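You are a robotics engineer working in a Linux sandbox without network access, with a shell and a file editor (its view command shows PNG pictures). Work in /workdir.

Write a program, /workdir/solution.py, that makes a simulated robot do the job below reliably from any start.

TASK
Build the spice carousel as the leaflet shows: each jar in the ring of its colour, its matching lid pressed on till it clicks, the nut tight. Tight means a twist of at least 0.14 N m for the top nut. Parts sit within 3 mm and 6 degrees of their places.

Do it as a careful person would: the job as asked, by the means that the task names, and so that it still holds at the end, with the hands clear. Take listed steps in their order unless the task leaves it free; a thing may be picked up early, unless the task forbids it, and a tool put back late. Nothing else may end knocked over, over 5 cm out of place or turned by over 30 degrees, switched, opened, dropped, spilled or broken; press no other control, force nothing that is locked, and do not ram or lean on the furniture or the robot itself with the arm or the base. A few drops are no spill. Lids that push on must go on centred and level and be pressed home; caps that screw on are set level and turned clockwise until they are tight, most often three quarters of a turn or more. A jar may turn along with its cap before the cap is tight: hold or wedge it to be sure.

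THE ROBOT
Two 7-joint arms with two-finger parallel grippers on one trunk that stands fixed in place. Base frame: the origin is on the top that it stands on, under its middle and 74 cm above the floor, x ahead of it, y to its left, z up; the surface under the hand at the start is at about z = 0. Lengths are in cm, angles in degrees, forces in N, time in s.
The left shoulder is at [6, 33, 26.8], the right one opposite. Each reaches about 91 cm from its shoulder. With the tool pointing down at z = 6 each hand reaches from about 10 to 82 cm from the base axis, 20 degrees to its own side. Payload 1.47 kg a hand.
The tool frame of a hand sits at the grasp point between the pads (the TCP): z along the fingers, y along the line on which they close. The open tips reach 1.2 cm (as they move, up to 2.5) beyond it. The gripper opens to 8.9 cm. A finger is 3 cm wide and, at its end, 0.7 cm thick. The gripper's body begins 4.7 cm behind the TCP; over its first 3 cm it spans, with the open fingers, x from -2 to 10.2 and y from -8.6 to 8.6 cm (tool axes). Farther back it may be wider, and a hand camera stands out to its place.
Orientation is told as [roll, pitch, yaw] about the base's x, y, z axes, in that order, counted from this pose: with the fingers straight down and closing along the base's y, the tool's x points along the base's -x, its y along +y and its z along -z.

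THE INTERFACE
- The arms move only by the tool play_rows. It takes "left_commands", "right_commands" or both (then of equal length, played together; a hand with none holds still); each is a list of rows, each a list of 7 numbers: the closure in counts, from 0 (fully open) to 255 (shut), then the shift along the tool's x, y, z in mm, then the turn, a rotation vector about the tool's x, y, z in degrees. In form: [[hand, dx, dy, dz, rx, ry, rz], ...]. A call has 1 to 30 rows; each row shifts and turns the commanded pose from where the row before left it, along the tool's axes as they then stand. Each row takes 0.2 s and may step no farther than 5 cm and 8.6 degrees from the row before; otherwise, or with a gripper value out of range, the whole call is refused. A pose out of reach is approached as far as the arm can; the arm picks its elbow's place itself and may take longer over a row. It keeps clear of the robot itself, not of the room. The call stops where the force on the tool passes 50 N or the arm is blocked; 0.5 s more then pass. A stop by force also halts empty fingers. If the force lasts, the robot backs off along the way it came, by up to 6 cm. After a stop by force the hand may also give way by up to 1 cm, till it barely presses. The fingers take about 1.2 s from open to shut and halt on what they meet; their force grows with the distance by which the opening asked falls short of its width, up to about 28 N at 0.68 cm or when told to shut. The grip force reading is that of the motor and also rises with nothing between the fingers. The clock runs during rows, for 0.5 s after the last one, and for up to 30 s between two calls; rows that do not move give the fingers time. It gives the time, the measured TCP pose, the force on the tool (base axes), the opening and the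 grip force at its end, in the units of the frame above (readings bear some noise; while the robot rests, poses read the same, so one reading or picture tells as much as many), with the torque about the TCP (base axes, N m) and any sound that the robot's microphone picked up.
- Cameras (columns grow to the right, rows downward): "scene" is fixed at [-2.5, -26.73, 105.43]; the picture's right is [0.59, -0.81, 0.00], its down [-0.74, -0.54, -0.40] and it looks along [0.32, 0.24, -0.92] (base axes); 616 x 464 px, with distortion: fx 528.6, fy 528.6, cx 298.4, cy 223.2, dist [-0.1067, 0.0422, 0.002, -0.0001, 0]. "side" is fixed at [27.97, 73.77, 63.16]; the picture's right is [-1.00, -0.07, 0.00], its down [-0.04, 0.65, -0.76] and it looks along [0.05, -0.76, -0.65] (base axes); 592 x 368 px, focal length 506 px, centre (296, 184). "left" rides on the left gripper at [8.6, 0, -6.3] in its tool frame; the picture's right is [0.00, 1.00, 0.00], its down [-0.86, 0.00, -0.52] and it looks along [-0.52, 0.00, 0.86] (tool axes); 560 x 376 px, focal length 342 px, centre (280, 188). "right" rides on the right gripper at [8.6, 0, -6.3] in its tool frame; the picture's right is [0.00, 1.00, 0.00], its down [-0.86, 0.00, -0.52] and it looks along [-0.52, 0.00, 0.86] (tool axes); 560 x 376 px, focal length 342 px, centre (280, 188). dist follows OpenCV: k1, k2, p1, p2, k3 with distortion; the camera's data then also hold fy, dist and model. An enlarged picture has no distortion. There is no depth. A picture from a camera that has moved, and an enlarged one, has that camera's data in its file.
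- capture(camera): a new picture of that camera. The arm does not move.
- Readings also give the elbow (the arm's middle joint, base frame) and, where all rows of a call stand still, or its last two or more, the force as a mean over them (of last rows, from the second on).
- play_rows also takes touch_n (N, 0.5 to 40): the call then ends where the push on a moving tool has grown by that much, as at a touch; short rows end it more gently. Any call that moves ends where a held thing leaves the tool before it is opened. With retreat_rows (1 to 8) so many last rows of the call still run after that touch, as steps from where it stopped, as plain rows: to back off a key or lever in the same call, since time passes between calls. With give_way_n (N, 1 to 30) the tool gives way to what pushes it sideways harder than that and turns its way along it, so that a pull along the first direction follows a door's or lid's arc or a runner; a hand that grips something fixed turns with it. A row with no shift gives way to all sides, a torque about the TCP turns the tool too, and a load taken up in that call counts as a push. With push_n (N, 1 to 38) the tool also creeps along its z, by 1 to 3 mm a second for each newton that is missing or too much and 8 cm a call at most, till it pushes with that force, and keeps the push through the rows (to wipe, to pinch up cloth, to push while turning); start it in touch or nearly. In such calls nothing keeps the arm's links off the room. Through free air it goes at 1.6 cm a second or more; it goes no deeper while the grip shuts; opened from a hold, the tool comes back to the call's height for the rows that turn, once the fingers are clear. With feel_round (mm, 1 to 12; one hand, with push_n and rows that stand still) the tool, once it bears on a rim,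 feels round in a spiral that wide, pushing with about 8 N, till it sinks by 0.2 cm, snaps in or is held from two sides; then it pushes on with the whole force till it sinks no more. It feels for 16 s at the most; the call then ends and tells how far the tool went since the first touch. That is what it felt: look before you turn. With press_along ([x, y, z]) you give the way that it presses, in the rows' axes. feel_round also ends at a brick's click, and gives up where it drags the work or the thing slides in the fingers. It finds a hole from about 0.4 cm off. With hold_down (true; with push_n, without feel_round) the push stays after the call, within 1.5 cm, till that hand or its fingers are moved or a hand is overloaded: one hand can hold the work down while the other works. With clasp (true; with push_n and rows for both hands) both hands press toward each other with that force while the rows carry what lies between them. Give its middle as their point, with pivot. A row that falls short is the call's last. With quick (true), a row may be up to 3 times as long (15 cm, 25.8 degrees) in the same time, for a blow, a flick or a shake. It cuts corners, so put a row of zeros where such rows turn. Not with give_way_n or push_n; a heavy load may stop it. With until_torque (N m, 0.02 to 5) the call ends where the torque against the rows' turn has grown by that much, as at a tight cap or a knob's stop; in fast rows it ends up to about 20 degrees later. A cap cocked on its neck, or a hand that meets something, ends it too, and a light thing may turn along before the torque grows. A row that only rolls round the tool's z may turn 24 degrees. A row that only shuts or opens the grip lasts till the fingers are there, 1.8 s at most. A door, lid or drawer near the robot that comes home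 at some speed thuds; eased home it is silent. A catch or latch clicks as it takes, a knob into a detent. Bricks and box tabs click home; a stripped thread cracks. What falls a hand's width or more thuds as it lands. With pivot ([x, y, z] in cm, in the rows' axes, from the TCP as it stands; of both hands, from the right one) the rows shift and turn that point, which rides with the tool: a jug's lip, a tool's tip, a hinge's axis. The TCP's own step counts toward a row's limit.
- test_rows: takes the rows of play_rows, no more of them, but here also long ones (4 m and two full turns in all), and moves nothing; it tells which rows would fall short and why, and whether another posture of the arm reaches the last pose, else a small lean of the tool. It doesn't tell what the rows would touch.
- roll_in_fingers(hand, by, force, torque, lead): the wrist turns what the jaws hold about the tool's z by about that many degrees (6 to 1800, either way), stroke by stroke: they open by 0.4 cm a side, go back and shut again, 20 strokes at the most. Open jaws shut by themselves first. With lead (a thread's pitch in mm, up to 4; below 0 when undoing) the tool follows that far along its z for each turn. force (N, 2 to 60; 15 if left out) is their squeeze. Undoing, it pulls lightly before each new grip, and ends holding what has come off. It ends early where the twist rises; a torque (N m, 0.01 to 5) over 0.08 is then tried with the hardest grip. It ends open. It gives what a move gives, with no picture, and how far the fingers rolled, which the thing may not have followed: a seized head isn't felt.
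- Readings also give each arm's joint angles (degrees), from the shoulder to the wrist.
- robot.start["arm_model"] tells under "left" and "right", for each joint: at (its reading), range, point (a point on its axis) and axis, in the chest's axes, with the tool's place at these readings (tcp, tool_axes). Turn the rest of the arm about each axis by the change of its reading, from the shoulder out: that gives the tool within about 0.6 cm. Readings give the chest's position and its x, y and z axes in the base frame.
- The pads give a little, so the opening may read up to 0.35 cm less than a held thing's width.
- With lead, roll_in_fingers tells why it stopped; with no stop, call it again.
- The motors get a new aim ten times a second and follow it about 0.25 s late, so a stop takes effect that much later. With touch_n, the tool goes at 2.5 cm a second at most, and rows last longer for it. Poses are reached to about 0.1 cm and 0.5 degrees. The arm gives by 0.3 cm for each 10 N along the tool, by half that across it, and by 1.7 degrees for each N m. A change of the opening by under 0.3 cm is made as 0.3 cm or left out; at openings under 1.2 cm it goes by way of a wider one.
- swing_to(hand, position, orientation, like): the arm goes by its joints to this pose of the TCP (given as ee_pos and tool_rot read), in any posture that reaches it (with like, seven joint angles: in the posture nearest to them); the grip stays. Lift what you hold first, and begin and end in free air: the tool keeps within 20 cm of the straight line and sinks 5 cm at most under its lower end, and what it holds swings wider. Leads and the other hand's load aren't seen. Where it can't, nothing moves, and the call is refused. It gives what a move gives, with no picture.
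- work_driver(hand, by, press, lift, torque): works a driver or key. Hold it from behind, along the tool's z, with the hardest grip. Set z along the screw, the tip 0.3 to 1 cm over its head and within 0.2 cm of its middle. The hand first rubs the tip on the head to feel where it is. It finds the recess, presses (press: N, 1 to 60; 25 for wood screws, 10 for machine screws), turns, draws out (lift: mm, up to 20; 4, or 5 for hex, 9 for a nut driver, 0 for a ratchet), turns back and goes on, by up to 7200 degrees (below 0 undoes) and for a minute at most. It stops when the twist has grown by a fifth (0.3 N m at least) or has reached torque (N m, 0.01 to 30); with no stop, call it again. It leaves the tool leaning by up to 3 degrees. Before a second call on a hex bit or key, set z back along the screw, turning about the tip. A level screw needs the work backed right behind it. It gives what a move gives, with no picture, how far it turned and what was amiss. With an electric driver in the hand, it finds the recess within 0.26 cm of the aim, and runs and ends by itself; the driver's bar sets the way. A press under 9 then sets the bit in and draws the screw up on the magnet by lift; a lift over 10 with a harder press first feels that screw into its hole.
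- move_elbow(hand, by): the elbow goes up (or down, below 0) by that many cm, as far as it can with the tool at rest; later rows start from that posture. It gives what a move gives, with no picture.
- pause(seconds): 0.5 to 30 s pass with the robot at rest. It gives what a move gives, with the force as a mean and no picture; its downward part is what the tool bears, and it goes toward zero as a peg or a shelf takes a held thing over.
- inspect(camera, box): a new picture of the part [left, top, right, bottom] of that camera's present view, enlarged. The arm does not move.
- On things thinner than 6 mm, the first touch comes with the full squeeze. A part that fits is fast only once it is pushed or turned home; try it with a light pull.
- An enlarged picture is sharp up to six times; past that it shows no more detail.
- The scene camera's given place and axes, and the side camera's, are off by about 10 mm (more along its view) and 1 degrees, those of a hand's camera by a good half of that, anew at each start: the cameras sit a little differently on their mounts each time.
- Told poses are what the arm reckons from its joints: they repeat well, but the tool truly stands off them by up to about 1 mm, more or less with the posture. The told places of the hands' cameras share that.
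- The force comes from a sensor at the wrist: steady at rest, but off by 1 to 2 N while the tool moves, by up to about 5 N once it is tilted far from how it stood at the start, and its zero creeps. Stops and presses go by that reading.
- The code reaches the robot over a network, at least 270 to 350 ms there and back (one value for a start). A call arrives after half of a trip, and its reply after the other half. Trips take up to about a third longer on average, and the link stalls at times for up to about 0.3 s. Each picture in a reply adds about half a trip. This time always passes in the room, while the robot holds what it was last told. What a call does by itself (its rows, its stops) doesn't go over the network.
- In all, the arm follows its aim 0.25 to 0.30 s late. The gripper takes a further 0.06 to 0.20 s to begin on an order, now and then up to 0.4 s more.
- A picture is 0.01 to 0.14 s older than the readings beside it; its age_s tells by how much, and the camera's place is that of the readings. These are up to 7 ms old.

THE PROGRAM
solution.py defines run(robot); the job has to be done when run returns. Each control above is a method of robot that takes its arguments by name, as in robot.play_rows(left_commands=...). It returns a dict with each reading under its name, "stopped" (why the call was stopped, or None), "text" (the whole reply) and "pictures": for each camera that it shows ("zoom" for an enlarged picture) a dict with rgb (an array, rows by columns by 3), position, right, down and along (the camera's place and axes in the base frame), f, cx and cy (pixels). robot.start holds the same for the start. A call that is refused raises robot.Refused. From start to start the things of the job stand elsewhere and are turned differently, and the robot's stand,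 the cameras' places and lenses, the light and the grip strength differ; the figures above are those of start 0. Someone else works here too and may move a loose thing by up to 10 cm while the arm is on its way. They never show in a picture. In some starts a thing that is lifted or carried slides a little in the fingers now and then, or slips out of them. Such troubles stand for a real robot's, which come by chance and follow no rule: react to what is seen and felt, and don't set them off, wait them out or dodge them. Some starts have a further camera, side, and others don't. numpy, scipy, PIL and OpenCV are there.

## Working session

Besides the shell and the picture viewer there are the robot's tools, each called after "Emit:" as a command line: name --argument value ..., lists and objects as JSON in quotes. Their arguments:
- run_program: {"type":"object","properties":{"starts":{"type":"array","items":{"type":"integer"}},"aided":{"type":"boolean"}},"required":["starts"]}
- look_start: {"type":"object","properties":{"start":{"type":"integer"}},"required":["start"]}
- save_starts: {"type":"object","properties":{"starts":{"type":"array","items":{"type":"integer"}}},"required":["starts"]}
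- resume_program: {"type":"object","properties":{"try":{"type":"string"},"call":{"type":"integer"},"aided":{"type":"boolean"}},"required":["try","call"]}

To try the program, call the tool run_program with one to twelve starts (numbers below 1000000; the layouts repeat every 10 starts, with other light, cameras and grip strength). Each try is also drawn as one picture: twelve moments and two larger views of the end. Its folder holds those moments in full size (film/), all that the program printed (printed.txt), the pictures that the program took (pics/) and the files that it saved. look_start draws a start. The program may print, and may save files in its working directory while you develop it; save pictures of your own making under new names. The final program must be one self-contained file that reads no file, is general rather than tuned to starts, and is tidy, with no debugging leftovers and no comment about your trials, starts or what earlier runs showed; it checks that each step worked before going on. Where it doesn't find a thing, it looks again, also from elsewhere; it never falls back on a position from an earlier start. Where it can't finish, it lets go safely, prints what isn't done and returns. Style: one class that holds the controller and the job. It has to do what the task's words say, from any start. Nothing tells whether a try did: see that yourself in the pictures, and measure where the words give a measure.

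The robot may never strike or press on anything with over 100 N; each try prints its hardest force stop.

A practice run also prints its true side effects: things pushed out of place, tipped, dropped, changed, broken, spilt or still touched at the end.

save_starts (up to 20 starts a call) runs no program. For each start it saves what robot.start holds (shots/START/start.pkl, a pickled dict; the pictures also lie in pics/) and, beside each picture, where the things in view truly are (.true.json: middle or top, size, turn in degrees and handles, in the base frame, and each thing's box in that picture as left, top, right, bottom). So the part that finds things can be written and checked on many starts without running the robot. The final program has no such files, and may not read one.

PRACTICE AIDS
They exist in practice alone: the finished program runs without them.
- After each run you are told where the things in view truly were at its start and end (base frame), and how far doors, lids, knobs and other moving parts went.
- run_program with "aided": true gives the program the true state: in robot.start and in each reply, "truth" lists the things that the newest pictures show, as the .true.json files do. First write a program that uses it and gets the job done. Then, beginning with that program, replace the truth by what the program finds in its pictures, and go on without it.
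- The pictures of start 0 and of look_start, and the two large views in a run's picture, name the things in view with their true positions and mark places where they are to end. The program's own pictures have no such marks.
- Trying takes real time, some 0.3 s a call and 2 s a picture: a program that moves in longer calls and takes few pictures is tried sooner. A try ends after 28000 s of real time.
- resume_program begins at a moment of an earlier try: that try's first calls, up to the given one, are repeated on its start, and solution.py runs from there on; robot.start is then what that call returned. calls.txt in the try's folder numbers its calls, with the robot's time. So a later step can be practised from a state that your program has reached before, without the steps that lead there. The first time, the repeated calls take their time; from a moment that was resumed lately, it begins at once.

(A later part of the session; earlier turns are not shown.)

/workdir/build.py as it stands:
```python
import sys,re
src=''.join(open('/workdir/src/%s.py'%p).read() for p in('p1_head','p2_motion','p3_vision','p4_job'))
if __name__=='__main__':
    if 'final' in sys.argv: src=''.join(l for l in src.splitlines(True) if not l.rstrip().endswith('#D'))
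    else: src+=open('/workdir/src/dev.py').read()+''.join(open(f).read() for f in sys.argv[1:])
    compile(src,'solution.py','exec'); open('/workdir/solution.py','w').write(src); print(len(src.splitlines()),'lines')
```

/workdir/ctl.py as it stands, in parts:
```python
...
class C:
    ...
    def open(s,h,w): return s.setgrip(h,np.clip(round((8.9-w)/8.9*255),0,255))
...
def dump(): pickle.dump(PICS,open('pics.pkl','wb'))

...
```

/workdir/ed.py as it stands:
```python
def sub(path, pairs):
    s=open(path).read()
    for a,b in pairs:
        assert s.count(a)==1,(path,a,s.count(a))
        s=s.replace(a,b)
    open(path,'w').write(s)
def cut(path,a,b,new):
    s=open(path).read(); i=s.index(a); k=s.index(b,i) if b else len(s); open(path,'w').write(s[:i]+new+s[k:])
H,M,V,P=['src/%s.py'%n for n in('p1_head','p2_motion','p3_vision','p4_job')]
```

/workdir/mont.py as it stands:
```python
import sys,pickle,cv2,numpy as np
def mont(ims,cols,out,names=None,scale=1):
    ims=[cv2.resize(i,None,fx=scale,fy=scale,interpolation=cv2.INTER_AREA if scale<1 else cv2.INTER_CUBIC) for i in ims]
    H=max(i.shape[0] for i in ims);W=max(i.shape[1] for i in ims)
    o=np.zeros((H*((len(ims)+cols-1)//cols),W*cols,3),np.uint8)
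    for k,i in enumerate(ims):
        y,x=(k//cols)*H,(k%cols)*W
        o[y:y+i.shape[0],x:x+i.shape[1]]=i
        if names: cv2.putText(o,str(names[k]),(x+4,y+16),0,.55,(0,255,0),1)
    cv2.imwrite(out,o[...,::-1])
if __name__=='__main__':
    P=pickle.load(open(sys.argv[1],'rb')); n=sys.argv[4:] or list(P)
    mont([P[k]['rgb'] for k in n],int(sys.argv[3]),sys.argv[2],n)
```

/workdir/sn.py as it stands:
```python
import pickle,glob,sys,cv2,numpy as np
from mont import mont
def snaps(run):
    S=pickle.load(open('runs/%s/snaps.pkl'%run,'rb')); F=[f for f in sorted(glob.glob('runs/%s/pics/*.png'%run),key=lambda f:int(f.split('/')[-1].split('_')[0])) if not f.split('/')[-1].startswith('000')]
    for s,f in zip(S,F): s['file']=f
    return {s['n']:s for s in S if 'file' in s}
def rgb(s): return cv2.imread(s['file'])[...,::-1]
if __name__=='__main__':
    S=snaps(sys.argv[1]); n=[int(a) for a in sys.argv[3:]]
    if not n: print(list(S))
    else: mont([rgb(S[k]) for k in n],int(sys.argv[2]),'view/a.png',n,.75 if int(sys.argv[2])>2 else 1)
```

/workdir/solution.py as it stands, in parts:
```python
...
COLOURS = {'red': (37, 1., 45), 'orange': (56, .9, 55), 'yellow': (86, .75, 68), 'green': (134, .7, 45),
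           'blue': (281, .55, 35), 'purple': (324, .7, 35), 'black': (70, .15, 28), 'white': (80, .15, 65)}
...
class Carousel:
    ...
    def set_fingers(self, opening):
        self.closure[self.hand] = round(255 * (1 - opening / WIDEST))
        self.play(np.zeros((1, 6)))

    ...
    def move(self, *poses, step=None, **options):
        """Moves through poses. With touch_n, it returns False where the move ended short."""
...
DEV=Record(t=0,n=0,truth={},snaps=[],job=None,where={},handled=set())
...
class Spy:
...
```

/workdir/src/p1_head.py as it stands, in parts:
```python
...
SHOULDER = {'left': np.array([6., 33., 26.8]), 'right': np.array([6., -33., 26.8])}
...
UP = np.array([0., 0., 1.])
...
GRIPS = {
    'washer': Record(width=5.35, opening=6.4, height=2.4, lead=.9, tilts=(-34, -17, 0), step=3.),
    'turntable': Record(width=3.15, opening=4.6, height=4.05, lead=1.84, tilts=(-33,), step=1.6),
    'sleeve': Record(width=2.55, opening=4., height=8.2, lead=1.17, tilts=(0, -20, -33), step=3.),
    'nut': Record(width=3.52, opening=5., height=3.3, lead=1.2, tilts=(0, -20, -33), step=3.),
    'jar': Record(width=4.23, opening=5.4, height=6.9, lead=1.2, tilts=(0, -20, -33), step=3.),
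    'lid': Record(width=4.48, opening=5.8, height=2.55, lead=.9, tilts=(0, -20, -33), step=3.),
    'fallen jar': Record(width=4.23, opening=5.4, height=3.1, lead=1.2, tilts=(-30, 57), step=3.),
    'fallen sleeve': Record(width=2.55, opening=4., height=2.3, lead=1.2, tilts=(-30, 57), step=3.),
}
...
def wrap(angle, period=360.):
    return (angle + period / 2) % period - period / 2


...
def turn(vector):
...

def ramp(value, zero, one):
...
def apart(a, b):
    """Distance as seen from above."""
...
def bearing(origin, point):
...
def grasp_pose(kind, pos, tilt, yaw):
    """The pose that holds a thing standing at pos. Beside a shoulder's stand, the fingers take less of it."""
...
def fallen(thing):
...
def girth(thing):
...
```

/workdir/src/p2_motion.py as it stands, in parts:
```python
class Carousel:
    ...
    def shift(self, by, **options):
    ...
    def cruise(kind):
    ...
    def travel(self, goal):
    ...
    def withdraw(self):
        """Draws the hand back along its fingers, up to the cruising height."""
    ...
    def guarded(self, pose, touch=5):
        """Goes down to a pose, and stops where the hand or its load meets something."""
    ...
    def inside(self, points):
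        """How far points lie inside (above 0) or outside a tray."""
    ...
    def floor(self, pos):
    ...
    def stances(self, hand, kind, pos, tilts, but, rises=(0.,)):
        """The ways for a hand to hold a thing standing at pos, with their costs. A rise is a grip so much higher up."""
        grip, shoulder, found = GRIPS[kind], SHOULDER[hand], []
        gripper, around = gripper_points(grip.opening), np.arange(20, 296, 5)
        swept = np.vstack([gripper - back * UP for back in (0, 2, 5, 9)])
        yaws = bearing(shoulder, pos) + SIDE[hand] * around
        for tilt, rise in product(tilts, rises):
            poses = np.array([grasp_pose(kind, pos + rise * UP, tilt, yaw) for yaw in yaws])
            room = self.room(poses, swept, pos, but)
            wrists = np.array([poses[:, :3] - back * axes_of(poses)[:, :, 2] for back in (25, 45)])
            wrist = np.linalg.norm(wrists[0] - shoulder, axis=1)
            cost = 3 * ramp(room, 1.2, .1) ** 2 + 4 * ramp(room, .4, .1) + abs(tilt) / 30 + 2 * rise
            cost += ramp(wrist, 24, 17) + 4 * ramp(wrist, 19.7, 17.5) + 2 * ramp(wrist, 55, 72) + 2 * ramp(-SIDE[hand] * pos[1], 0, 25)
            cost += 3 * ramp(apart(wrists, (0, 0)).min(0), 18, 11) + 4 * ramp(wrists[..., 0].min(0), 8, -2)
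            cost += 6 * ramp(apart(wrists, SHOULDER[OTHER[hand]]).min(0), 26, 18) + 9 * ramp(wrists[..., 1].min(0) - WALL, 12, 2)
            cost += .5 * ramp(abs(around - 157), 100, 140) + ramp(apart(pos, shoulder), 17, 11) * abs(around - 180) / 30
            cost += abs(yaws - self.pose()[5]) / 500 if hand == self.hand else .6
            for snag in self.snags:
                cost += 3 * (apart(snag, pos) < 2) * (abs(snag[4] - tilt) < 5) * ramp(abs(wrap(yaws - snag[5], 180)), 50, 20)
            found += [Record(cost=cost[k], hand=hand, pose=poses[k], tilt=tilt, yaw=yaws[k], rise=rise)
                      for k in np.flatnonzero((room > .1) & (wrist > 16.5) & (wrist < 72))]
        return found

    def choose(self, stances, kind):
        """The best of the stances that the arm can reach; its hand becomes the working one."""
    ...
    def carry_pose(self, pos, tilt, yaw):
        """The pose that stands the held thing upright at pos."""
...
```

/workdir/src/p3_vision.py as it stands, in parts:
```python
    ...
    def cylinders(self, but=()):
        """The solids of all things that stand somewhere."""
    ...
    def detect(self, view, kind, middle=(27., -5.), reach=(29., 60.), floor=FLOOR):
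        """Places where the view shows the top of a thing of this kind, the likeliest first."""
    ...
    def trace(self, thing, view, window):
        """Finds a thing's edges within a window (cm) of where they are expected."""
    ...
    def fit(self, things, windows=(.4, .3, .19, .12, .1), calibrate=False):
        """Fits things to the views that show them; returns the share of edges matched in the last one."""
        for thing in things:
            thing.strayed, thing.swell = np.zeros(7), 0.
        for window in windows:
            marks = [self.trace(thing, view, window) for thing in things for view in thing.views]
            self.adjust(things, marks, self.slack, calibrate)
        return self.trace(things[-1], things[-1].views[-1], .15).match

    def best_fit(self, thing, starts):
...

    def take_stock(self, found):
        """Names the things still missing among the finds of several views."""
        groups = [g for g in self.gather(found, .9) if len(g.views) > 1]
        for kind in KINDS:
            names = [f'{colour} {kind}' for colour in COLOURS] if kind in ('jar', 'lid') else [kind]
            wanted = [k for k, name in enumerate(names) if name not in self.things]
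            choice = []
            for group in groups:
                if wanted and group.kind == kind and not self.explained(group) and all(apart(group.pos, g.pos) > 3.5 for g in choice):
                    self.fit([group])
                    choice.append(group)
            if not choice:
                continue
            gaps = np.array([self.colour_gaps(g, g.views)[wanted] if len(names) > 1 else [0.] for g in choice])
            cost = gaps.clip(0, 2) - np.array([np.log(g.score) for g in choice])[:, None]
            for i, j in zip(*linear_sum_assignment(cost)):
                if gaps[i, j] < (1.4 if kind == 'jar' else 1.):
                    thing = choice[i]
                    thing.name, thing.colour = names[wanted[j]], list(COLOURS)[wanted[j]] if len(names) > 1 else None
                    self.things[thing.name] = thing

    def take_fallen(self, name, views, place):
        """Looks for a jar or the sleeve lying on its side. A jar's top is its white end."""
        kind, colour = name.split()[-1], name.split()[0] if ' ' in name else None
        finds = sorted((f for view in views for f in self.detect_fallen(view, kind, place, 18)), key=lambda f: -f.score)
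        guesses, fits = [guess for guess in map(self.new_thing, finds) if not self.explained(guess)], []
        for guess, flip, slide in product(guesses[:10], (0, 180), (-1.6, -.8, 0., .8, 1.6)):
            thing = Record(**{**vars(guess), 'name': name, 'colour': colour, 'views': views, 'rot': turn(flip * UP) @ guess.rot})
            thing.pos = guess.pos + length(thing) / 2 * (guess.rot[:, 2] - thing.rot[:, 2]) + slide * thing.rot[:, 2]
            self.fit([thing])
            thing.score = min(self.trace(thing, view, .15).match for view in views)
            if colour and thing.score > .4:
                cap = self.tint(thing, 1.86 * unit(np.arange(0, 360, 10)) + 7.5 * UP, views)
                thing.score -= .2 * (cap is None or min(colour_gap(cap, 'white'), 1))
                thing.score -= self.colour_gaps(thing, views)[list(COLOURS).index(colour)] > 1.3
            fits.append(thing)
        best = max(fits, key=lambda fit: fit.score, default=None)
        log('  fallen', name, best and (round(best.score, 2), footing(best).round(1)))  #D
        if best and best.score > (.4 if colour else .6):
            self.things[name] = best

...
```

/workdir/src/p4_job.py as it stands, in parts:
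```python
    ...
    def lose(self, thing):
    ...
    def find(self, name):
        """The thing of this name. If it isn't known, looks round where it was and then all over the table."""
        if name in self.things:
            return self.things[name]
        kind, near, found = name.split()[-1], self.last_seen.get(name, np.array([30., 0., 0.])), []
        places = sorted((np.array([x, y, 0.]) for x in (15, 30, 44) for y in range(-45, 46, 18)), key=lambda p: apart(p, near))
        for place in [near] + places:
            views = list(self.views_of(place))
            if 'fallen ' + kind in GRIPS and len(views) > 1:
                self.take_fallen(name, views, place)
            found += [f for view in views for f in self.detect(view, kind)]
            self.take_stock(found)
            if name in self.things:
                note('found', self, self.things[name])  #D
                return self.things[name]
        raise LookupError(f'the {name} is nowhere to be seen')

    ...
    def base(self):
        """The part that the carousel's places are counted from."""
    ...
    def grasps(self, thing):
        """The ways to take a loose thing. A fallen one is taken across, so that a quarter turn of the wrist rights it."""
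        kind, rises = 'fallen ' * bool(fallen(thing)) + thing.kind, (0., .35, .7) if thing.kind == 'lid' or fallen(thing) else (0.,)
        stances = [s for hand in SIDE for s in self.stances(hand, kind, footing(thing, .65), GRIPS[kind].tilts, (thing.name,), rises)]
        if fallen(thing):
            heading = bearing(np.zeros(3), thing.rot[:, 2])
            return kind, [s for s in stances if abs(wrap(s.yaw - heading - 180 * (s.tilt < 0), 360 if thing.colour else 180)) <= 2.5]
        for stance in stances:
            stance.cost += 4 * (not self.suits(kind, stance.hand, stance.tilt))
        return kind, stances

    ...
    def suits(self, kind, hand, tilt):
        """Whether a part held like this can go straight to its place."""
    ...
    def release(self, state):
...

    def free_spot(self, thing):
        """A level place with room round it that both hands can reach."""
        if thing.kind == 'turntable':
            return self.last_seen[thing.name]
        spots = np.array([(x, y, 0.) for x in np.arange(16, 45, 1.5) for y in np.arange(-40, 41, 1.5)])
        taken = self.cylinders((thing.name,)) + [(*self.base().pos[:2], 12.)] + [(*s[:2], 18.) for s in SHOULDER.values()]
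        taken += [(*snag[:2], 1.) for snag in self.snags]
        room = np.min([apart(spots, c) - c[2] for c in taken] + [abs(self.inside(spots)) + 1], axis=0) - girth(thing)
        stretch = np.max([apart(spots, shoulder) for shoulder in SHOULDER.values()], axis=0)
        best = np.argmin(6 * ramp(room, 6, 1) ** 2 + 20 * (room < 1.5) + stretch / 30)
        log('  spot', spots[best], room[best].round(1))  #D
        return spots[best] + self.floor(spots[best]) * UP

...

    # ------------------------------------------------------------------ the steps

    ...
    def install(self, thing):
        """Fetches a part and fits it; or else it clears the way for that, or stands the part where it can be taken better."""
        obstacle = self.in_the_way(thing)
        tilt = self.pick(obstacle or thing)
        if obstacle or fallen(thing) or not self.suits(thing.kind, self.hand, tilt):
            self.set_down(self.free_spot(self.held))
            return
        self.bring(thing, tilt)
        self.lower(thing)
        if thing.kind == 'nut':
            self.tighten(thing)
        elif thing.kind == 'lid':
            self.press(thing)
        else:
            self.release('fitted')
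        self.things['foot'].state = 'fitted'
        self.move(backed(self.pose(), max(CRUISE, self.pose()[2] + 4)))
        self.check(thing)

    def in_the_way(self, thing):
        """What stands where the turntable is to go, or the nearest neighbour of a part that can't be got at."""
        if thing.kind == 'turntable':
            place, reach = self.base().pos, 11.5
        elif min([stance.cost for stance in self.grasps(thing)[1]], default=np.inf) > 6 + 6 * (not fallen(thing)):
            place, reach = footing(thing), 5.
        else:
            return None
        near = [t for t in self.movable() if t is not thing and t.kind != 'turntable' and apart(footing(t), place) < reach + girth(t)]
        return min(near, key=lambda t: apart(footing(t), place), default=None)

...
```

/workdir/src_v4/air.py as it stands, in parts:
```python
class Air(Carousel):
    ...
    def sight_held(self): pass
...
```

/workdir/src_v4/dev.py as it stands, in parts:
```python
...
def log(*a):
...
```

```bash
cd /workdir; cat > e9.py <<'E'
from ed import *
sub(H,[("'fallen jar': Record(width=4.23, opening=5.4, height=3.1, lead=1.2, tilts=(-30, 57)","'fallen jar': Record(width=4.23, opening=5.4, height=3.1, lead=1.2, tilts=(-30, 57, 0)"),
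("'fallen sleeve': Record(width=2.55, opening=4., height=2.3, lead=1.2, tilts=(-30, 57)","'fallen sleeve': Record(width=2.55, opening=4., height=2.3, lead=1.2, tilts=(-30, 57, 0)")])
sub(M,[("Record(cost=cost[k], hand=hand, pose=poses[k],","Record(cost=cost[k], hand=hand, pos=pos, pose=poses[k],")])
sub(V,[
("""    def take_stock(self, found):
        \"\"\"Names the things still missing among the finds of several views.\"\"\"
""","""    def take_stock(self, found, least_match=0.):
        \"\"\"Names the things still missing among the finds of several views.\"\"\"
"""),
("""                    self.fit([group])
                    choice.append(group)
""","""                    self.fit([group])
                    if np.mean(self.matches(group)) >= least_match:
                        choice.append(group)
"""),
("""        return self.trace(things[-1], things[-1].views[-1], .15).match
""","""        return self.matches(things[-1])[-1]

    def matches(self, thing):
        return [self.trace(thing, view, .15).match for view in thing.views]
"""),
("min(self.trace(thing, view, .15).match for view in views)","min(self.matches(thing))"),
("(.4 if colour else .6)","(.42 if colour else .6)"),
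])
sub(P,[
("""            if 'fallen ' + kind in GRIPS and len(views) > 1:
                self.take_fallen(name, views, place)
            found += [f for view in views for f in self.detect(view, kind)]
            self.take_stock(found)
""","""            found += [f for view in views for f in self.detect(view, kind)]
            self.take_stock(found, least_match=.47)
            if name not in self.things and 'fallen ' + kind in GRIPS and len(views) > 1:
                self.take_fallen(name, views, place)
"""),
("""        if fallen(thing):
            heading = bearing(np.zeros(3), thing.rot[:, 2])
            return kind, [s for s in stances if abs(wrap(s.yaw - heading - 180 * (s.tilt < 0), 360 if thing.colour else 180)) <= 2.5]
        for stance in stances:
            stance.cost += 4 * (not self.suits(kind, stance.hand, stance.tilt))
""","""        if fallen(thing):
            heading = bearing(np.zeros(3), thing.rot[:, 2])
            stances = [s for s in stances if abs(wrap(s.yaw - heading - 180 * (s.tilt < 0), 360 if s.tilt else 180)) <= 2.5]
        for stance in stances:
            stance.cost += 4 * (stance.tilt == 0 if fallen(thing) else not self.suits(kind, stance.hand, stance.tilt))
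"""),
("> 6 + 6 * (not fallen(thing)):","> 11:"),
("self.set_down(self.free_spot(self.held))\n            return","self.set_down()\n            return"),
("                    self.set_down(self.free_spot(self.held))","                    self.set_down()"),
])
cut(P,"    def free_spot(self, thing):","    # ------------------------------------------------------------------ the steps",'''    def free_spots(self, thing):
        """A few level places with room round them that both hands can reach, with their costs."""
        if thing.kind == 'turntable':
            yield self.last_seen[thing.name], 0.
            return
        spots = np.array([(x, y, 0.) for x in np.arange(16, 45, 1.5) for y in np.arange(-40, 41, 1.5)])
        taken = self.cylinders((thing.name,)) + [(*self.base().pos[:2], 12.)] + [(*s[:2], 18.) for s in SHOULDER.values()]
        taken += [(*snag[:2], 1.) for snag in self.snags]
        room = np.min([apart(spots, c) - c[2] for c in taken] + [abs(self.inside(spots)) + 1], axis=0) - girth(thing) - 3 * fallen(thing)
        stretch = np.max([apart(spots, shoulder) for shoulder in SHOULDER.values()], axis=0)
        costs = 6 * ramp(room, 6, 1) ** 2 + 20 * (room < 1.5) + stretch / 30
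        for _ in range(6):
            best = np.argmin(costs)
            yield spots[best] + self.floor(spots[best]) * UP, costs[best]
            costs += 100 * (apart(spots, spots[best]) < 6)

    def choose_spot(self, kind, tilt):
        """The best stance at a free place of the table."""
        stances = [Record(**{**vars(stance), 'cost': stance.cost + cost}) for spot, cost in self.free_spots(self.held)
                   for stance in self.stances(self.hand, kind, spot, (tilt,), (), (0., .7))]
        stance = self.choose(stances, kind)
        log('  spot', stance.pos, tilt, round(stance.yaw), 'cost %.1f' % stance.cost)  #D
        return stance.pos, stance.yaw

    def set_down(self):
        """Stands the held thing upright on the table. One that is held too flat for that is laid where it can be righted."""
        thing = self.held
        tilt = round(np.degrees(np.arctan2(thing.attitude[0, 2], -thing.attitude[2, 2])))
        flat = abs(tilt) > 75 and 'fallen ' + thing.kind in GRIPS
        if flat:
            kind = 'fallen ' + thing.kind
            spot, yaw = self.choose_spot(kind, GRIPS[kind].tilts[tilt < 0])
        else:
            tilt = np.clip(tilt, -34, 65)
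            spot, yaw = self.choose_spot(thing.kind, tilt)

        def pose(height):
            return grasp_pose(kind, spot + height * UP, 0, yaw) if flat else self.carry_pose(spot + height * UP, tilt, yaw)

        self.travel(np.r_[pose(0.)[:2], self.cruise(thing.kind), pose(0.)[3:]])
        self.guarded(pose(10.))
        self.sight_held()
        self.guarded(pose(1.2), touch=4)
        self.shift(-2.4 * UP, step=.15, touch_n=3)
        self.release('loose')
        if not flat:
            thing.pos, thing.rot = np.r_[thing.pos[:2], spot[2]], turn(bearing(np.zeros(3), thing.rot[:, 0]) * UP)
        self.withdraw()

''')
E
python3 e9.py; python3 build.py; python3 t32.py 2>&1 | head -12; cat src/air.py; grep -n "^30[4-9] \|^310 " runs/021_start41/calls.txt; grep -n "^24[6-9] " runs/021_start45/calls.txt
```

```text
1432 lines
  fallen white jar (np.float32(0.57), array([38.9,  4. ,  0.4]))
 3.2s head -62
[('left', 0, 118, 0.0, np.float64(4.3)), ('right', 0, -63, 0.0, np.float64(4.8)), ('left', 0, 118, 0.35, np.float64(5.0)), ('right', 0, -63, 0.35, np.float64(5.5)), ('left', 0, 118, 0.7, np.float64(5.7))] None
  fallen white jar (np.float32(0.5), array([38.8,  4. ,  0.4]))
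 1.7s head -64
[('left', 0, 118, 0.0, np.float64(4.4)), ('right', 0, -63, 0.0, np.float64(4.8)), ('left', 0, 118, 0.35, np.float64(5.1)), ('right', 0, -63, 0.35, np.float64(5.5)), ('left', 0, 118, 0.7, np.float64(5.8))] None
  fallen purple jar (np.float32(0.73), array([45.1, 18.9,  0.3]))
 3.2s head 120
[] yellow lid
  fallen purple jar (np.float32(0.67), array([45. , 18.9,  0.4]))
 3.3s head 119
[] yellow lid

class Air(Carousel):
    def sight(self,t): pass
    def sight_held(self): pass
    def set_fingers(self,o): super().set_fingers(o or GRIPS[self.fake.kind].width)
    def assemble(self):
        rng=np.random.default_rng(int(abs(self.robot.start['left_ee_pos'][0])*1000+abs(self.robot.start['right_ee_pos'][1])*77)); t0=time.time()
        while time.time()-t0<2400:
            p=np.array([rng.uniform(-1,24),rng.uniform(-56,56),0.]); d=min(apart(p,s) for s in SHOULDER.values())
            if d<9.9 or apart(p,(0,0))<11 or min(d,apart(p,(0,0)))>rng.choice([11,13,19]): continue
            kind=rng.choice(['lid','lid','jar','sleeve','nut','washer']); r=SHAPES[kind].solids[0][0]
            if min(apart(p,c)-c[2] for c in self.cylinders())<r+3 or abs(self.inside(p))<r+.5: continue
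            p[2]=self.floor(p); t=self.fake=self.new_thing(Record(kind=kind,pos=p,yaw=0,view=None)); t.name='fake '+kind; self.things[t.name]=t
            try:
                self.pick(t); self.set_down(self.free_spot(t)); log('FAKE ok',kind,p.round(1),round(d,1))
            except RuntimeError as e:
                log('FAKE bad',kind,p.round(1),round(d,1),e); self.recover()
                if self.held: log('STUCK'); return
            self.things.pop(t.name,None); self.snags=[]
            try:
                q=self.things['foot'].pos; self.travel(np.r_[q[:2],24,0,0,bearing(SHOULDER[self.hand],q)+SIDE[self.hand]*rng.uniform(40,270)])
            except RuntimeError as e: log('WANDER',e)
def run(robot):
    DEV.job=Air(Spy(robot))
    try: DEV.job.run()
    except Exception: print(traceback.format_exc()[-900:])
304:304 719.2 s test_rows
305:305 720.8 s play_rows
306:306 721.9 s play_rows
307:307 724.1 s play_rows
308:308 724.5 s test_rows
309:309 726.2 s play_rows
310:310 726.5 s capture
246:246 605.4 s test_rows
247:247 607.8 s play_rows
248:248 610.0 s play_rows
249:249 610.3 s test_rows
```

```bash
cd /workdir; sed -i 's/place, reach = footing(thing), 5\./place, reach = footing(thing, .65), 5./' src/p4_job.py; cat > src/drop.py <<'E'

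class Drop(Carousel):
    def pick(self,thing):
        if not hasattr(self,'todo'):
            self.rng=np.random.default_rng(int(abs(self.robot.start['left_ee_pos'][0])*1000+abs(self.robot.start['right_ee_pos'][1])*77+self.robot.start['pictures']['left']['rgb'].sum()))
            self.todo={'sleeve','white lid',*[c+' jar' for c in self.rng.choice(list(COLOURS),2,replace=False)]}
        tilt=super().pick(thing)
        if thing.name in self.todo:
            self.todo.remove(thing.name); p=self.pose()
            if thing.kind=='jar': self.shift(7.5*UP)
            self.move(self.pose()+[0,0,self.rng.uniform(0,3)+3*(thing.kind=='lid'),self.rng.uniform(-15,15),self.rng.uniform(15,30),0])
            self.held=None; self.set_fingers(7.); self.lose(thing); raise RuntimeError('TEST DROP of '+thing.name)
        return tilt
def run(robot):
    DEV.job=Drop(Spy(robot)); t0=time.time()
    try: DEV.job.run()
    except Exception: print(traceback.format_exc()[-900:])
    pickle.dump(DEV.snaps,open('snaps.pkl','wb')); log('END real %.0f'%(time.time()-t0))
E
python3 build.py src/drop.py; python3 -m pyflakes solution.py 2>&1 | head
```

```text
1450 lines
python3.13: No module named pyflakes
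```

Emit:
run_program --starts '[41,43,44,45,46,48,20,22]' --aided true

```text
start 41: the program ran to its end; ended at 2391 s after 1284 calls; force stops 0; side effects: none; picture: runs/022_start41/film.png
truly, at the start (base frame, cm): carousel foot middle [34.9, -15.0, 8.4], turned 111.0 degrees; thrust washer middle [7.6, -44.8, 0.5], turned -179.0 degrees; spice turntable middle [36.4, -43.0, 2.4], turned -90.0 degrees; bamboo sleeve middle [19.2, -41.7, 4.6], turned -106.0 degrees; cayenne jar middle [36.4, 2.1, 4.4], turned -90.0 degrees; mace jar middle [28.8, 9.7, 4.4], turned -90.0 degrees; turmeric jar middle [44.0, 2.1, 4.4], turned -90.0 degrees; thyme jar middle [20.7, 12.7, 4.4], turned 156.0 degrees; poppy jar middle [28.8, 2.1, 4.4], turned -90.0 degrees; sumac jar middle [44.0, 9.7, 4.4], turned -90.0 degrees; nigella jar middle [9.9, 11.2, 4.0], turned 5.0 degrees; sesame jar middle [36.4, 9.7, 4.4], turned -90.0 degrees; top nut middle [20.4, -50.5, 2.2], turned -90.0 degrees; red jar lid middle [28.8, 17.3, 1.2], turned -90.0 degrees; orange jar lid middle [44.0, 24.9, 1.2], turned -90.0 degrees; yellow jar lid middle [36.4, 17.3, 1.2], turned -90.0 degrees
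truly, at the end (base frame, cm): thrust washer middle [34.8, -15.0, 2.3], turned -114.0 degrees; spice turntable middle [34.9, -15.0, 4.8], turned -84.0 degrees; bamboo sleeve middle [34.9, -15.0, 11.0], turned 33.0 degrees; cayenne jar middle [26.7, -15.9, 7.6], turned -83.0 degrees; mace jar middle [29.7, -21.5, 7.6], turned -42.0 degrees; turmeric jar middle [35.8, -23.4, 7.6], turned -148.0 degrees; thyme jar middle [41.3, -20.4, 7.6], turned 153.0 degrees; poppy jar middle [43.2, -14.2, 7.6], turned -54.0 degrees; sumac jar middle [40.2, -8.6, 7.6], turned -43.0 degrees; nigella jar middle [12.1, 4.8, 2.1], turned 38.0 degrees; sesame jar middle [28.5, -9.8, 7.6], turned -10.0 degrees; top nut middle [34.8, -15.0, 17.1], turned -84.0 degrees; red jar lid middle [26.7, -15.9, 11.4], turned -138.0 degrees; orange jar lid middle [29.7, -21.5, 11.4], turned -25.0 degrees; yellow jar lid middle [35.8, -23.4, 11.4], turned -72.0 degrees; green jar lid middle [41.3, -20.4, 11.4], turned -29.0 degrees
Trying again, as TEST DROP of sleeve.
Trying again, as the red jar is not where it was.
Trying again, as TEST DROP of red jar.
Trying again, as the red jar slipped out of the fingers.
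Trying again, as the red jar has been moved.
Trying again, as TEST DROP of black jar.
Trying again, as there is no room or reach for the lid.
Trying again, as there is no room or reach for the lid.
Trying again, as there is no room or reach for the lid.
Trying again, as there is no room or reach for the lid.
Trying again, as there is no room or reach for the lid.
Trying again, as there is no room or reach for the lid.
Trying again, as there is no room or reach for the lid.
Trying again, as there is no room or reach for the lid.
Trying again, as there is no room or reach for the lid.
Trying again, as there is no room or reach for the lid.
Trying again, as there is no room or reach for the lid.
Trying again, as there is no room or reach for the fallen jar.
Trying again, as there is no room or reach for the fallen jar.
Trying again, as there is no room or reach for the fallen jar.
Trying again, as there is no room or reach for the fallen jar.
Trying again, as there is no room or reach for the fallen jar.
Trying again, as there is no room or reach for the fallen jar.
Trying again, as there is no room or reach for the fallen jar.
Trying again, as there is no room or reach for the fallen jar.
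Trying again, as there is no room or reach for the fallen jar.
Trying again, as there is no room or reach for the fallen jar.
Trying again, as there is no room or reach for the fallen jar.
Trying again, as there is no room or reach for the fallen jar.
Trying again, as TEST DROP of white lid.
Not done: black jar, purple lid, black lid.

start 43: the program ran to its end; ended at 1857 s after 908 calls; force stops 0; side effects: none; picture: runs/022_start43/film.png
truly, at the start (base frame, cm): carousel foot middle [39.1, -1.8, 8.4], turned -59.0 degrees; thrust washer middle [23.4, -30.8, 0.9], turned -164.0 degrees; spice turntable middle [40.0, -32.8, 2.4], turned -92.0 degrees; bamboo sleeve middle [13.8, -21.0, 4.2], turned -137.0 degrees; cayenne jar middle [41.4, 17.1, 4.4], turned -90.0 degrees; mace jar middle [33.8, 24.7, 4.4], turned -90.0 degrees; turmeric jar middle [50.1, 17.8, 4.4], turned 171.0 degrees; thyme jar middle [25.9, 19.6, 4.4], turned 120.0 degrees; poppy jar middle [33.8, 17.1, 4.4], turned -90.0 degrees; sumac jar middle [49.0, 24.7, 4.4], turned -90.0 degrees; nigella jar middle [16.0, 17.9, 4.0], turned 111.0 degrees; sesame jar middle [42.8, 25.2, 4.4], turned -75.0 degrees; top nut middle [23.7, -39.6, 2.2], turned -92.0 degrees; red jar lid middle [33.8, 32.3, 1.2], turned -90.0 degrees; orange jar lid middle [49.0, 39.9, 1.2], turned -90.0 degrees; yellow jar lid middle [41.4, 32.3, 1.2], turned -90.0 degrees
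truly, at the end (base frame, cm): carousel foot middle [39.1, -1.8, 8.4], turned -61.0 degrees; thrust washer middle [39.1, -1.8, 2.3], turned 179.0 degrees; spice turntable middle [39.1, -1.8, 4.8], turned -133.0 degrees; bamboo sleeve middle [39.1, -1.8, 11.0], turned -69.0 degrees; cayenne jar middle [33.1, 3.8, 7.6], turned -25.0 degrees; mace jar middle [30.9, -2.1, 7.6], turned -148.0 degrees; turmeric jar middle [33.5, -7.8, 7.6], turned -155.0 degrees; thyme jar middle [30.5, 8.4, 2.1], turned -43.0 degrees; poppy jar middle [45.1, -7.5, 7.6], turned -135.0 degrees; sumac jar middle [47.5, -1.6, 7.6], turned 173.0 degrees; nigella jar middle [44.8, 4.2, 7.6], turned 16.0 degrees; sesame jar middle [38.9, 6.4, 7.6], turned -1.0 degrees; top nut middle [39.1, -1.8, 17.1], turned -91.0 degrees; red jar lid middle [33.1, 3.8, 11.4], turned -169.0 degrees; orange jar lid middle [30.9, -2.1, 11.4], turned -74.0 degrees; yellow jar lid middle [33.5, -7.8, 11.4], turned -77.0 degrees
Trying again, as TEST DROP of sleeve.
Trying again, as TEST DROP of green jar.
Trying again, as there is no room or reach for the fallen jar.
Trying again, as there is no room or reach for the fallen jar.
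Trying again, as there is no room or reach for the fallen jar.
Trying again, as there is no room or reach for the fallen jar.
Trying again, as there is no room or reach for the fallen jar.
Trying again, as there is no room or reach for the fallen jar.
Trying again, as there is no room or reach for the fallen jar.
Trying again, as there is no room or reach for the fallen jar.
Trying again, as there is no room or reach for the fallen jar.
Trying again, as there is no room or reach for the fallen jar.
Trying again, as there is no room or reach for the fallen jar.
Trying again, as TEST DROP of black jar.
Trying again, as TEST DROP of white lid.
Not done: green jar, green lid.

start 44: the program ran to its end; ended at 473 s after 318 calls; force stops 0; side effects: none; picture: runs/022_start44/film.png
truly, at the start (base frame, cm): carousel foot middle [41.4, -14.3, 8.4], turned 84.0 degrees; thrust washer middle [23.2, -33.9, 0.9], turned -67.0 degrees; spice turntable middle [40.0, -37.5, 2.4], turned -88.0 degrees; bamboo sleeve middle [16.0, -34.3, 4.2], turned 135.0 degrees; cayenne jar middle [41.4, 7.1, 4.4], turned -90.0 degrees; mace jar middle [31.7, 0.6, 4.0], turned 3.0 degrees; turmeric jar middle [49.0, 7.1, 4.4], turned -90.0 degrees; thyme jar middle [10.8, 4.8, 4.0], turned 125.0 degrees; poppy jar middle [35.4, 11.0, 4.4], turned -173.0 degrees; sumac jar middle [49.0, 14.7, 4.4], turned -90.0 degrees; nigella jar middle [11.0, 12.6, 4.0], turned 39.0 degrees; sesame jar middle [41.4, 14.7, 4.4], turned -90.0 degrees; top nut middle [24.2, -45.5, 2.2], turned -88.0 degrees; red jar lid middle [33.8, 22.3, 1.2], turned -90.0 degrees; orange jar lid middle [49.0, 29.9, 1.2], turned -90.0 degrees; yellow jar lid middle [41.4, 22.3, 1.2], turned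 -90.0 degrees
truly, at the end (base frame, cm): carousel foot middle [46.3, -12.7, 8.4], turned 85.0 degrees; thrust washer middle [46.3, -12.6, 2.3], turned -23.0 degrees; spice turntable middle [46.2, -12.6, 5.1], turned 26.0 degrees; bamboo sleeve middle [13.4, -35.1, 1.3], turned 173.0 degrees; cayenne jar middle [41.4, 7.1, 4.4], turned -90.0 degrees; mace jar middle [31.7, 0.6, 4.0], turned 3.0 degrees; turmeric jar middle [49.0, 7.1, 4.4], turned -90.0 degrees; thyme jar middle [10.8, 4.8, 4.0], turned 125.0 degrees; poppy jar middle [35.4, 11.0, 4.4], turned -173.0 degrees; sumac jar middle [49.0, 14.7, 4.4], turned -90.0 degrees; nigella jar middle [11.0, 12.6, 4.0], turned 39.0 degrees; sesame jar middle [41.4, 14.7, 4.4], turned -90.0 degrees; top nut middle [24.2, -45.5, 2.2], turned -88.0 degrees; red jar lid middle [33.8, 22.3, 1.2], turned -90.0 degrees; orange jar lid middle [49.0, 29.9, 1.2], turned -90.0 degrees; yellow jar lid middle [41.4, 22.3, 1.2], turned -90.0 degrees
Trying again, as TEST DROP of sleeve.
Trying again, as there is no room or reach for the fallen sleeve.
Trying again, as there is no room or reach for the fallen sleeve.
Trying again, as there is no room or reach for the fallen sleeve.
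Trying again, as there is no room or reach for the fallen sleeve.
Trying again, as there is no room or reach for the fallen sleeve.
Trying again, as there is no room or reach for the fallen sleeve.
Trying again, as there is no room or reach for the fallen sleeve.
Trying again, as there is no room or reach for the fallen sleeve.
Trying again, as there is no room or reach for the fallen sleeve.
Trying again, as there is no room or reach for the fallen sleeve.
Trying again, as there is no room or reach for the fallen sleeve.
Not done: sleeve, nut, red jar, orange jar, yellow jar, green jar, blue jar, purple jar, black jar, white jar, red lid, orange lid, yellow lid, green lid, blue lid, purple lid, black lid, white lid.

start 45: the program ran to its end; ended at 3240 s after 1699 calls; force stops 0; side effects: none; picture: runs/022_start45/film.png
truly, at the start (base frame, cm): carousel foot middle [37.8, -8.6, 8.4], turned 170.0 degrees; thrust washer middle [22.5, -32.9, 0.9], turned -92.0 degrees; spice turntable middle [37.8, -41.8, 2.4], turned -92.0 degrees; bamboo sleeve middle [21.7, -39.6, 4.6], turned -81.0 degrees; cayenne jar middle [41.4, 7.1, 4.4], turned -90.0 degrees; mace jar middle [33.0, 15.8, 4.4], turned -155.0 degrees; turmeric jar middle [49.1, 5.5, 4.4], turned -87.0 degrees; thyme jar middle [25.9, 6.4, 4.4], turned 1.0 degrees; poppy jar middle [32.2, 7.6, 4.4], turned 178.0 degrees; sumac jar middle [48.8, 12.0, 4.4], turned -26.0 degrees; nigella jar middle [17.7, 17.7, 4.0], turned -95.0 degrees; sesame jar middle [41.4, 14.7, 4.4], turned -90.0 degrees; top nut middle [21.5, -48.6, 2.2], turned -92.0 degrees; red jar lid middle [33.8, 22.3, 1.2], turned -90.0 degrees; orange jar lid middle [49.0, 29.9, 1.2], turned -90.0 degrees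; yellow jar lid middle [42.4, 22.2, 1.2], turned 125.0 degrees
truly, at the end (base frame, cm): 
Trying again, as TEST DROP of sleeve.
Trying again, as the sleeve slipped out of the fingers.
Trying again, as the sleeve would not go into its place.
Trying again, as TEST DROP of orange jar.
Trying again, as the green jar slipped out of the fingers.
Trying again, as the green jar has been moved.
Trying again, as the green jar has been moved.
Trying again, as the fingers met something beside the black jar.
Trying again, as TEST DROP of white jar.
Trying again, as there is no room or reach for the fallen jar.
Trying again, as there is no room or reach for the fallen jar.
Trying again, as there is no room or reach for the fallen jar.
Trying again, as there is no room or reach for the fallen jar.
Trying again, as there is no room or reach for the fallen jar.
Trying again, as there is no room or reach for the fallen jar.
Trying again, as there is no room or reach for the fallen jar.
Trying again, as there is no room or reach for the fallen jar.
Trying again, as there is no room or reach for the fallen jar.
Trying again, as there is no room or reach for the fallen jar.
Trying again, as there is no room or reach for the fallen jar.
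Trying again, as the orange lid slipped out of the fingers.
Trying again, as the hand met something on its way down.
Trying again, as the orange lid would not go into its place.
Trying again, as the orange lid would not go into its place.
Trying again, as the orange lid would not go into its place.
Trying again, as the orange lid would not go into its place.
Trying again, as the orange lid would not go into its place.
Trying again, as the orange lid would not go into its place.
Trying again, as the orange lid would not go into its place.
Trying again, as the orange lid would not go into its place.
Not clear yet, as the orange lid slipped out of the fingers.
Leaving it out, as the orange lid is nowhere to be seen.
Trying again, as a pose was out of reach.
Not done: white jar, orange lid, white lid.

start 46: the program ran to its end; ended at 1601 s after 781 calls; force stops 0; side effects: none; picture: runs/022_start46/film.png
truly, at the start (base frame, cm): carousel foot middle [41.8, -14.2, 8.4], turned -176.0 degrees; thrust washer middle [16.1, -26.7, 0.5], turned -52.0 degrees; spice turntable middle [41.4, -38.0, 2.4], turned -90.0 degrees; bamboo sleeve middle [15.1, -40.3, 4.2], turned -13.0 degrees; cayenne jar middle [43.0, 0.4, 4.0], turned 72.0 degrees; mace jar middle [28.3, 0.5, 4.0], turned 49.0 degrees; turmeric jar middle [49.0, 7.1, 4.4], turned -90.0 degrees; thyme jar middle [30.0, 21.4, 4.4], turned 83.0 degrees; poppy jar middle [32.8, 14.5, 4.4], turned 51.0 degrees; sumac jar middle [49.0, 14.7, 4.4], turned -90.0 degrees; nigella jar middle [15.7, 8.1, 4.0], turned -29.0 degrees; sesame jar middle [40.0, 9.1, 4.4], turned 101.0 degrees; top nut middle [25.4, -45.5, 2.2], turned -90.0 degrees; red jar lid middle [37.0, 23.1, 1.2],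 turned 1.0 degrees; orange jar lid middle [49.0, 29.9, 1.2], turned -90.0 degrees; yellow jar lid middle [42.2, 15.7, 1.2], turned -86.0 degrees
truly, at the end (base frame, cm): carousel foot middle [41.8, -14.2, 8.4], turned -177.0 degrees; spice turntable middle [41.8, -14.3, 4.8], turned -91.0 degrees; bamboo sleeve middle [41.8, -14.3, 11.0], turned 13.0 degrees; cayenne jar middle [33.5, -14.2, 7.6], turned 48.0 degrees; mace jar middle [35.9, -20.0, 7.6], turned 87.0 degrees; turmeric jar middle [41.6, -22.6, 7.6], turned 0.0 degrees; thyme jar middle [47.5, -20.3, 7.6], turned 50.0 degrees; poppy jar middle [50.2, -14.4, 7.6], turned 87.0 degrees; sumac jar middle [47.7, -8.4, 7.6], turned 136.0 degrees; nigella jar middle [41.9, -6.1, 7.6], turned 12.0 degrees; sesame jar middle [42.2, 0.7, 2.8], turned -117.0 degrees; top nut middle [41.8, -14.2, 17.1], turned -83.0 degrees; red jar lid middle [33.5, -14.2, 11.4], turned -38.0 degrees; orange jar lid middle [35.9, -20.0, 11.4], turned -33.0 degrees; yellow jar lid middle [41.6, -22.6, 11.4], turned -44.0 degrees; green jar lid middle [47.5, -20.3, 11.4], turned -116.0 degrees
Trying again, as TEST DROP of sleeve.
Trying again, as the sleeve has been moved.
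Trying again, as TEST DROP of green jar.
Trying again, as the green jar is not where it was.
Trying again, as TEST DROP of white jar.
Leaving it out, as the white jar is nowhere to be seen.
Not done: white jar, white lid.

start 48: the program ran to its end; ended at 2025 s after 1047 calls; force stops 0; side effects: none; picture: runs/022_start48/film.png
truly, at the start (base frame, cm): carousel foot middle [34.8, -13.8, 8.4], turned 57.0 degrees; thrust washer middle [25.3, -31.4, 0.9], turned -89.0 degrees; spice turntable middle [41.1, -39.3, 2.4], turned -89.0 degrees; bamboo sleeve middle [24.4, -42.6, 4.6], turned 174.0 degrees; cayenne jar middle [41.4, 7.1, 4.4], turned -90.0 degrees; mace jar middle [35.3, 13.5, 4.4], turned 18.0 degrees; turmeric jar middle [38.2, 0.5, 4.0], turned -163.0 degrees; thyme jar middle [28.4, 15.3, 4.4], turned 88.0 degrees; poppy jar middle [33.8, 7.1, 4.4], turned -90.0 degrees; sumac jar middle [49.0, 14.7, 4.4], turned -90.0 degrees; nigella jar middle [15.0, 7.2, 4.0], turned -121.0 degrees; sesame jar middle [41.4, 14.7, 4.4], turned -90.0 degrees; top nut middle [25.2, -47.1, 2.2], turned -89.0 degrees; red jar lid middle [37.9, 23.9, 1.2], turned 91.0 degrees; orange jar lid middle [49.0, 29.9, 1.2], turned -90.0 degrees; yellow jar lid middle [47.1, 21.5, 1.2], turned -124.0 degrees
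truly, at the end (base frame, cm): carousel foot middle [34.8, -13.8, 8.4], turned 57.0 degrees; thrust washer middle [34.8, -13.8, 2.3], turned -91.0 degrees; spice turntable middle [34.8, -13.8, 4.8], turned -88.0 degrees; bamboo sleeve middle [34.8, -13.8, 11.0], turned -157.0 degrees; cayenne jar middle [26.6, -14.2, 7.6], turned -86.0 degrees; mace jar middle [29.2, -19.9, 7.6], turned 62.0 degrees; turmeric jar middle [35.1, -22.2, 7.6], turned -114.0 degrees; thyme jar middle [41.0, -19.5, 7.6], turned 134.0 degrees; poppy jar middle [43.2, -13.6, 7.6], turned 136.0 degrees; sumac jar middle [40.5, -7.8, 7.6], turned -50.0 degrees; nigella jar middle [34.4, -5.6, 7.6], turned -65.0 degrees; sesame jar middle [28.7, -8.2, 7.6], turned -161.0 degrees; top nut middle [34.8, -13.8, 17.1], turned -84.0 degrees; red jar lid middle [26.6, -14.2, 11.4], turned 87.0 degrees; orange jar lid middle [29.2, -19.9, 11.4], turned -33.0 degrees; yellow jar lid middle [35.1, -22.2, 11.4], turned -80.0 degrees
Trying again, as a pose was out of reach.
Trying again, as TEST DROP of black jar.
Trying again, as TEST DROP of white jar.
Trying again, as TEST DROP of white lid.
Trying again, as the white lid is not where it was.
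Trying again, as the white lid is not where it was.
Trying again, as the white lid is not where it was.
Leaving it out, as the white lid is nowhere to be seen.
Not done: white lid.

start 20: the program ran to its end; ended at 1523 s after 712 calls; force stops 0; side effects: none; picture: runs/022_start20/film.png
truly, at the start (base frame, cm): carousel foot middle [39.8, -11.8, 8.4], turned -7.0 degrees; thrust washer middle [24.7, -33.3, 0.9], turned 152.0 degrees; spice turntable middle [41.4, -38.0, 2.4], turned -90.0 degrees; bamboo sleeve middle [16.8, -37.0, 4.2], turned 164.0 degrees; cayenne jar middle [42.0, 15.4, 4.4], turned 90.0 degrees; mace jar middle [33.8, 14.7, 4.4], turned -90.0 degrees; turmeric jar middle [49.5, 5.5, 4.4], turned -97.0 degrees; thyme jar middle [9.4, 23.6, 4.0], turned -93.0 degrees; poppy jar middle [34.8, 7.9, 4.4], turned 1.0 degrees; sumac jar middle [49.9, 11.7, 4.4], turned 83.0 degrees; nigella jar middle [13.3, 4.9, 4.0], turned -7.0 degrees; sesame jar middle [33.8, 0.4, 4.0], turned 113.0 degrees; top nut middle [25.4, -45.5, 2.2], turned -90.0 degrees; red jar lid middle [33.8, 22.3, 1.2], turned -90.0 degrees; orange jar lid middle [49.0, 29.9, 1.2], turned -90.0 degrees; yellow jar lid middle [41.4, 22.3, 1.2], turned -90.0 degrees
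truly, at the end (base frame, cm): carousel foot middle [39.7, -11.8, 8.4], turned -9.0 degrees; thrust washer middle [39.7, -11.9, 2.3], turned 150.0 degrees; spice turntable middle [39.7, -11.9, 4.8], turned -83.0 degrees; bamboo sleeve middle [39.7, -11.9, 11.0], turned -54.0 degrees; cayenne jar middle [31.6, -12.8, 7.6], turned 47.0 degrees; mace jar middle [34.7, -18.5, 7.6], turned -84.0 degrees; turmeric jar middle [40.7, -20.2, 7.6], turned -51.0 degrees; thyme jar middle [46.3, -17.1, 7.6], turned -24.0 degrees; poppy jar middle [48.1, -11.0, 7.6], turned 50.0 degrees; sumac jar middle [45.0, -5.5, 7.6], turned -55.0 degrees; nigella jar middle [38.8, -3.7, 7.6], turned 39.0 degrees; sesame jar middle [33.3, -6.8, 7.6], turned 60.0 degrees; top nut middle [39.7, -11.8, 17.1], turned -87.0 degrees; red jar lid middle [31.6, -12.8, 11.4], turned -101.0 degrees; orange jar lid middle [34.7, -18.5, 11.4], turned -30.0 degrees; yellow jar lid middle [40.7, -20.2, 11.4], turned -41.0 degrees
Trying again, as TEST DROP of sleeve.
Trying again, as a pose was out of reach.
Trying again, as TEST DROP of red jar.
Trying again, as TEST DROP of orange jar.
Trying again, as TEST DROP of white lid.
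The carousel is built.

start 22: the program ran to its end; ended at 2060 s after 1017 calls; force stops 0; side effects: none; picture: runs/022_start22/film.png
truly, at the start (base frame, cm): carousel foot middle [36.2, -11.8, 8.4], turned 98.0 degrees; thrust washer middle [18.3, -32.5, 0.9], turned -96.0 degrees; spice turntable middle [32.9, -42.3, 2.4], turned -96.0 degrees; bamboo sleeve middle [17.0, -40.6, 4.6], turned -96.0 degrees; cayenne jar middle [36.4, 7.1, 4.4], turned -90.0 degrees; mace jar middle [28.8, 14.7, 4.4], turned -90.0 degrees; turmeric jar middle [42.8, 0.3, 4.0], turned 64.0 degrees; thyme jar middle [12.8, 9.2, 4.0], turned 36.0 degrees; poppy jar middle [28.8, 7.1, 4.4], turned -90.0 degrees; sumac jar middle [44.0, 14.7, 4.4], turned -90.0 degrees; nigella jar middle [21.4, 10.6, 4.4], turned -19.0 degrees; sesame jar middle [37.1, 13.6, 4.4], turned 125.0 degrees; top nut middle [16.2, -48.0, 2.2], turned -96.0 degrees; red jar lid middle [28.8, 22.3, 1.2], turned -90.0 degrees; orange jar lid middle [44.0, 29.9, 1.2], turned -90.0 degrees; yellow jar lid middle [35.3, 22.9, 1.2], turned -157.0 degrees
truly, at the end (base frame, cm): carousel foot middle [36.2, -11.8, 8.4], turned 98.0 degrees; thrust washer middle [36.2, -11.8, 2.3], turned -83.0 degrees; spice turntable middle [36.2, -11.8, 4.8], turned -98.0 degrees; bamboo sleeve middle [36.2, -11.8, 11.0], turned 178.0 degrees; cayenne jar middle [28.0, -10.8, 7.6], turned -96.0 degrees; mace jar middle [29.5, -16.9, 7.6], turned -49.0 degrees; turmeric jar middle [35.1, -20.2, 7.6], turned 3.0 degrees; thyme jar middle [41.3, -18.5, 7.6], turned 40.0 degrees; poppy jar middle [26.1, -1.9, 2.2], turned 136.0 degrees; sumac jar middle [42.8, -6.9, 7.6], turned -109.0 degrees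; nigella jar middle [37.4, -3.7, 7.6], turned 106.0 degrees; sesame jar middle [31.2, -5.3, 7.6], turned 72.0 degrees; top nut middle [36.2, -11.8, 17.1], turned -91.0 degrees; red jar lid middle [28.0, -10.8, 11.4], turned -83.0 degrees; orange jar lid middle [29.5, -16.9, 11.4], turned -15.0 degrees; yellow jar lid middle [35.1, -20.2, 11.4], turned -114.0 degrees
Trying again, as the yellow jar is not where it was.
Trying again, as the white jar is not where it was.
Trying again, as TEST DROP of sleeve.
Trying again, as TEST DROP of blue jar.
Trying again, as there is no room or reach for the fallen jar.
Trying again, as there is no room or reach for the fallen jar.
Trying again, as there is no room or reach for the fallen jar.
Trying again, as there is no room or reach for the fallen jar.
Trying again, as there is no room or reach for the fallen jar.
Trying again, as there is no room or reach for the fallen jar.
Trying again, as there is no room or reach for the fallen jar.
Trying again, as there is no room or reach for the fallen jar.
Trying again, as there is no room or reach for the fallen jar.
Trying again, as there is no room or reach for the fallen jar.
Trying again, as there is no room or reach for the fallen jar.
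Trying again, as TEST DROP of black jar.
Trying again, as TEST DROP of white lid.
Not done: blue jar, blue lid.
```

```bash
cd /workdir; cat > t34.py <<'E'
import re,sys,cv2,numpy as np
from sn import *
L=[]
for run,pat in (('41','no room or reach for the lid'),('41','for the fallen jar'),('43','for the fallen jar'),('44','for the fallen sl'),('45','for the fallen jar'),('45','orange lid slipped'),('46','DROP of white jar'),('48','DROP of white lid'),('22','for the fallen jar')):
    run='022_start'+run; n0=next(int(l.split()[0]) for l in open(f'runs/{run}/log.txt') if 'TROUBLE' in l and pat in l)
    S=snaps(run); k=[n for n in S if n>n0] if 'room' not in pat and 'fallen' not in pat else [n for n in S if n<n0][::-1]
    n=k[0]; L.append((rgb(S[n]),run[-2:]+':%d'%n)); print(run,pat,n0,n,[(a,t['centre'],t['tilt']) for a,t in S[n]['truth'].items() if t['tilt']>10])
mont([a for a,b in L],3,'view/a.png',[b for a,b in L],.8)
E
python3 t34.py
```

```text
022_start41 no room or reach for the lid 606 602 [('sleeve', [34.8, -14.9, 11.0], 180), ('black jar', [12.1, 4.8, 2.1], 90)]
022_start41 for the fallen jar 960 956 [('sleeve', [34.8, -15.0, 11.0], 180), ('black jar', [12.1, 4.8, 2.1], 90)]
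022_start43 for the fallen jar 341 337 [('green jar', [30.5, 8.4, 2.1], 90)]
022_start44 for the fallen sl 136 132 [('sleeve', [13.4, -35.1, 1.3], 90)]
022_start45 for the fallen jar 723 719 [('sleeve', [37.7, -8.5, 11.0], 180), ('white jar', [49.8, 9.9, 2.5], 90)]
022_start45 orange lid slipped 995 999 [('sleeve', [37.7, -8.5, 11.0], 180), ('white jar', [49.8, 9.9, 2.5], 90), ('orange lid', [23.5, 11.8, 1.7], 166)]
022_start46 DROP of white jar 448 453 [('sleeve', [41.8, -14.2, 11.0], 180), ('white jar', [42.5, 0.9, 2.8], 105)]
022_start48 DROP of white lid 668 673 []
022_start22 for the fallen jar 404 400 [('sleeve', [36.1, -11.8, 11.1], 180), ('blue jar', [26.1, -1.9, 2.2], 90)]
```

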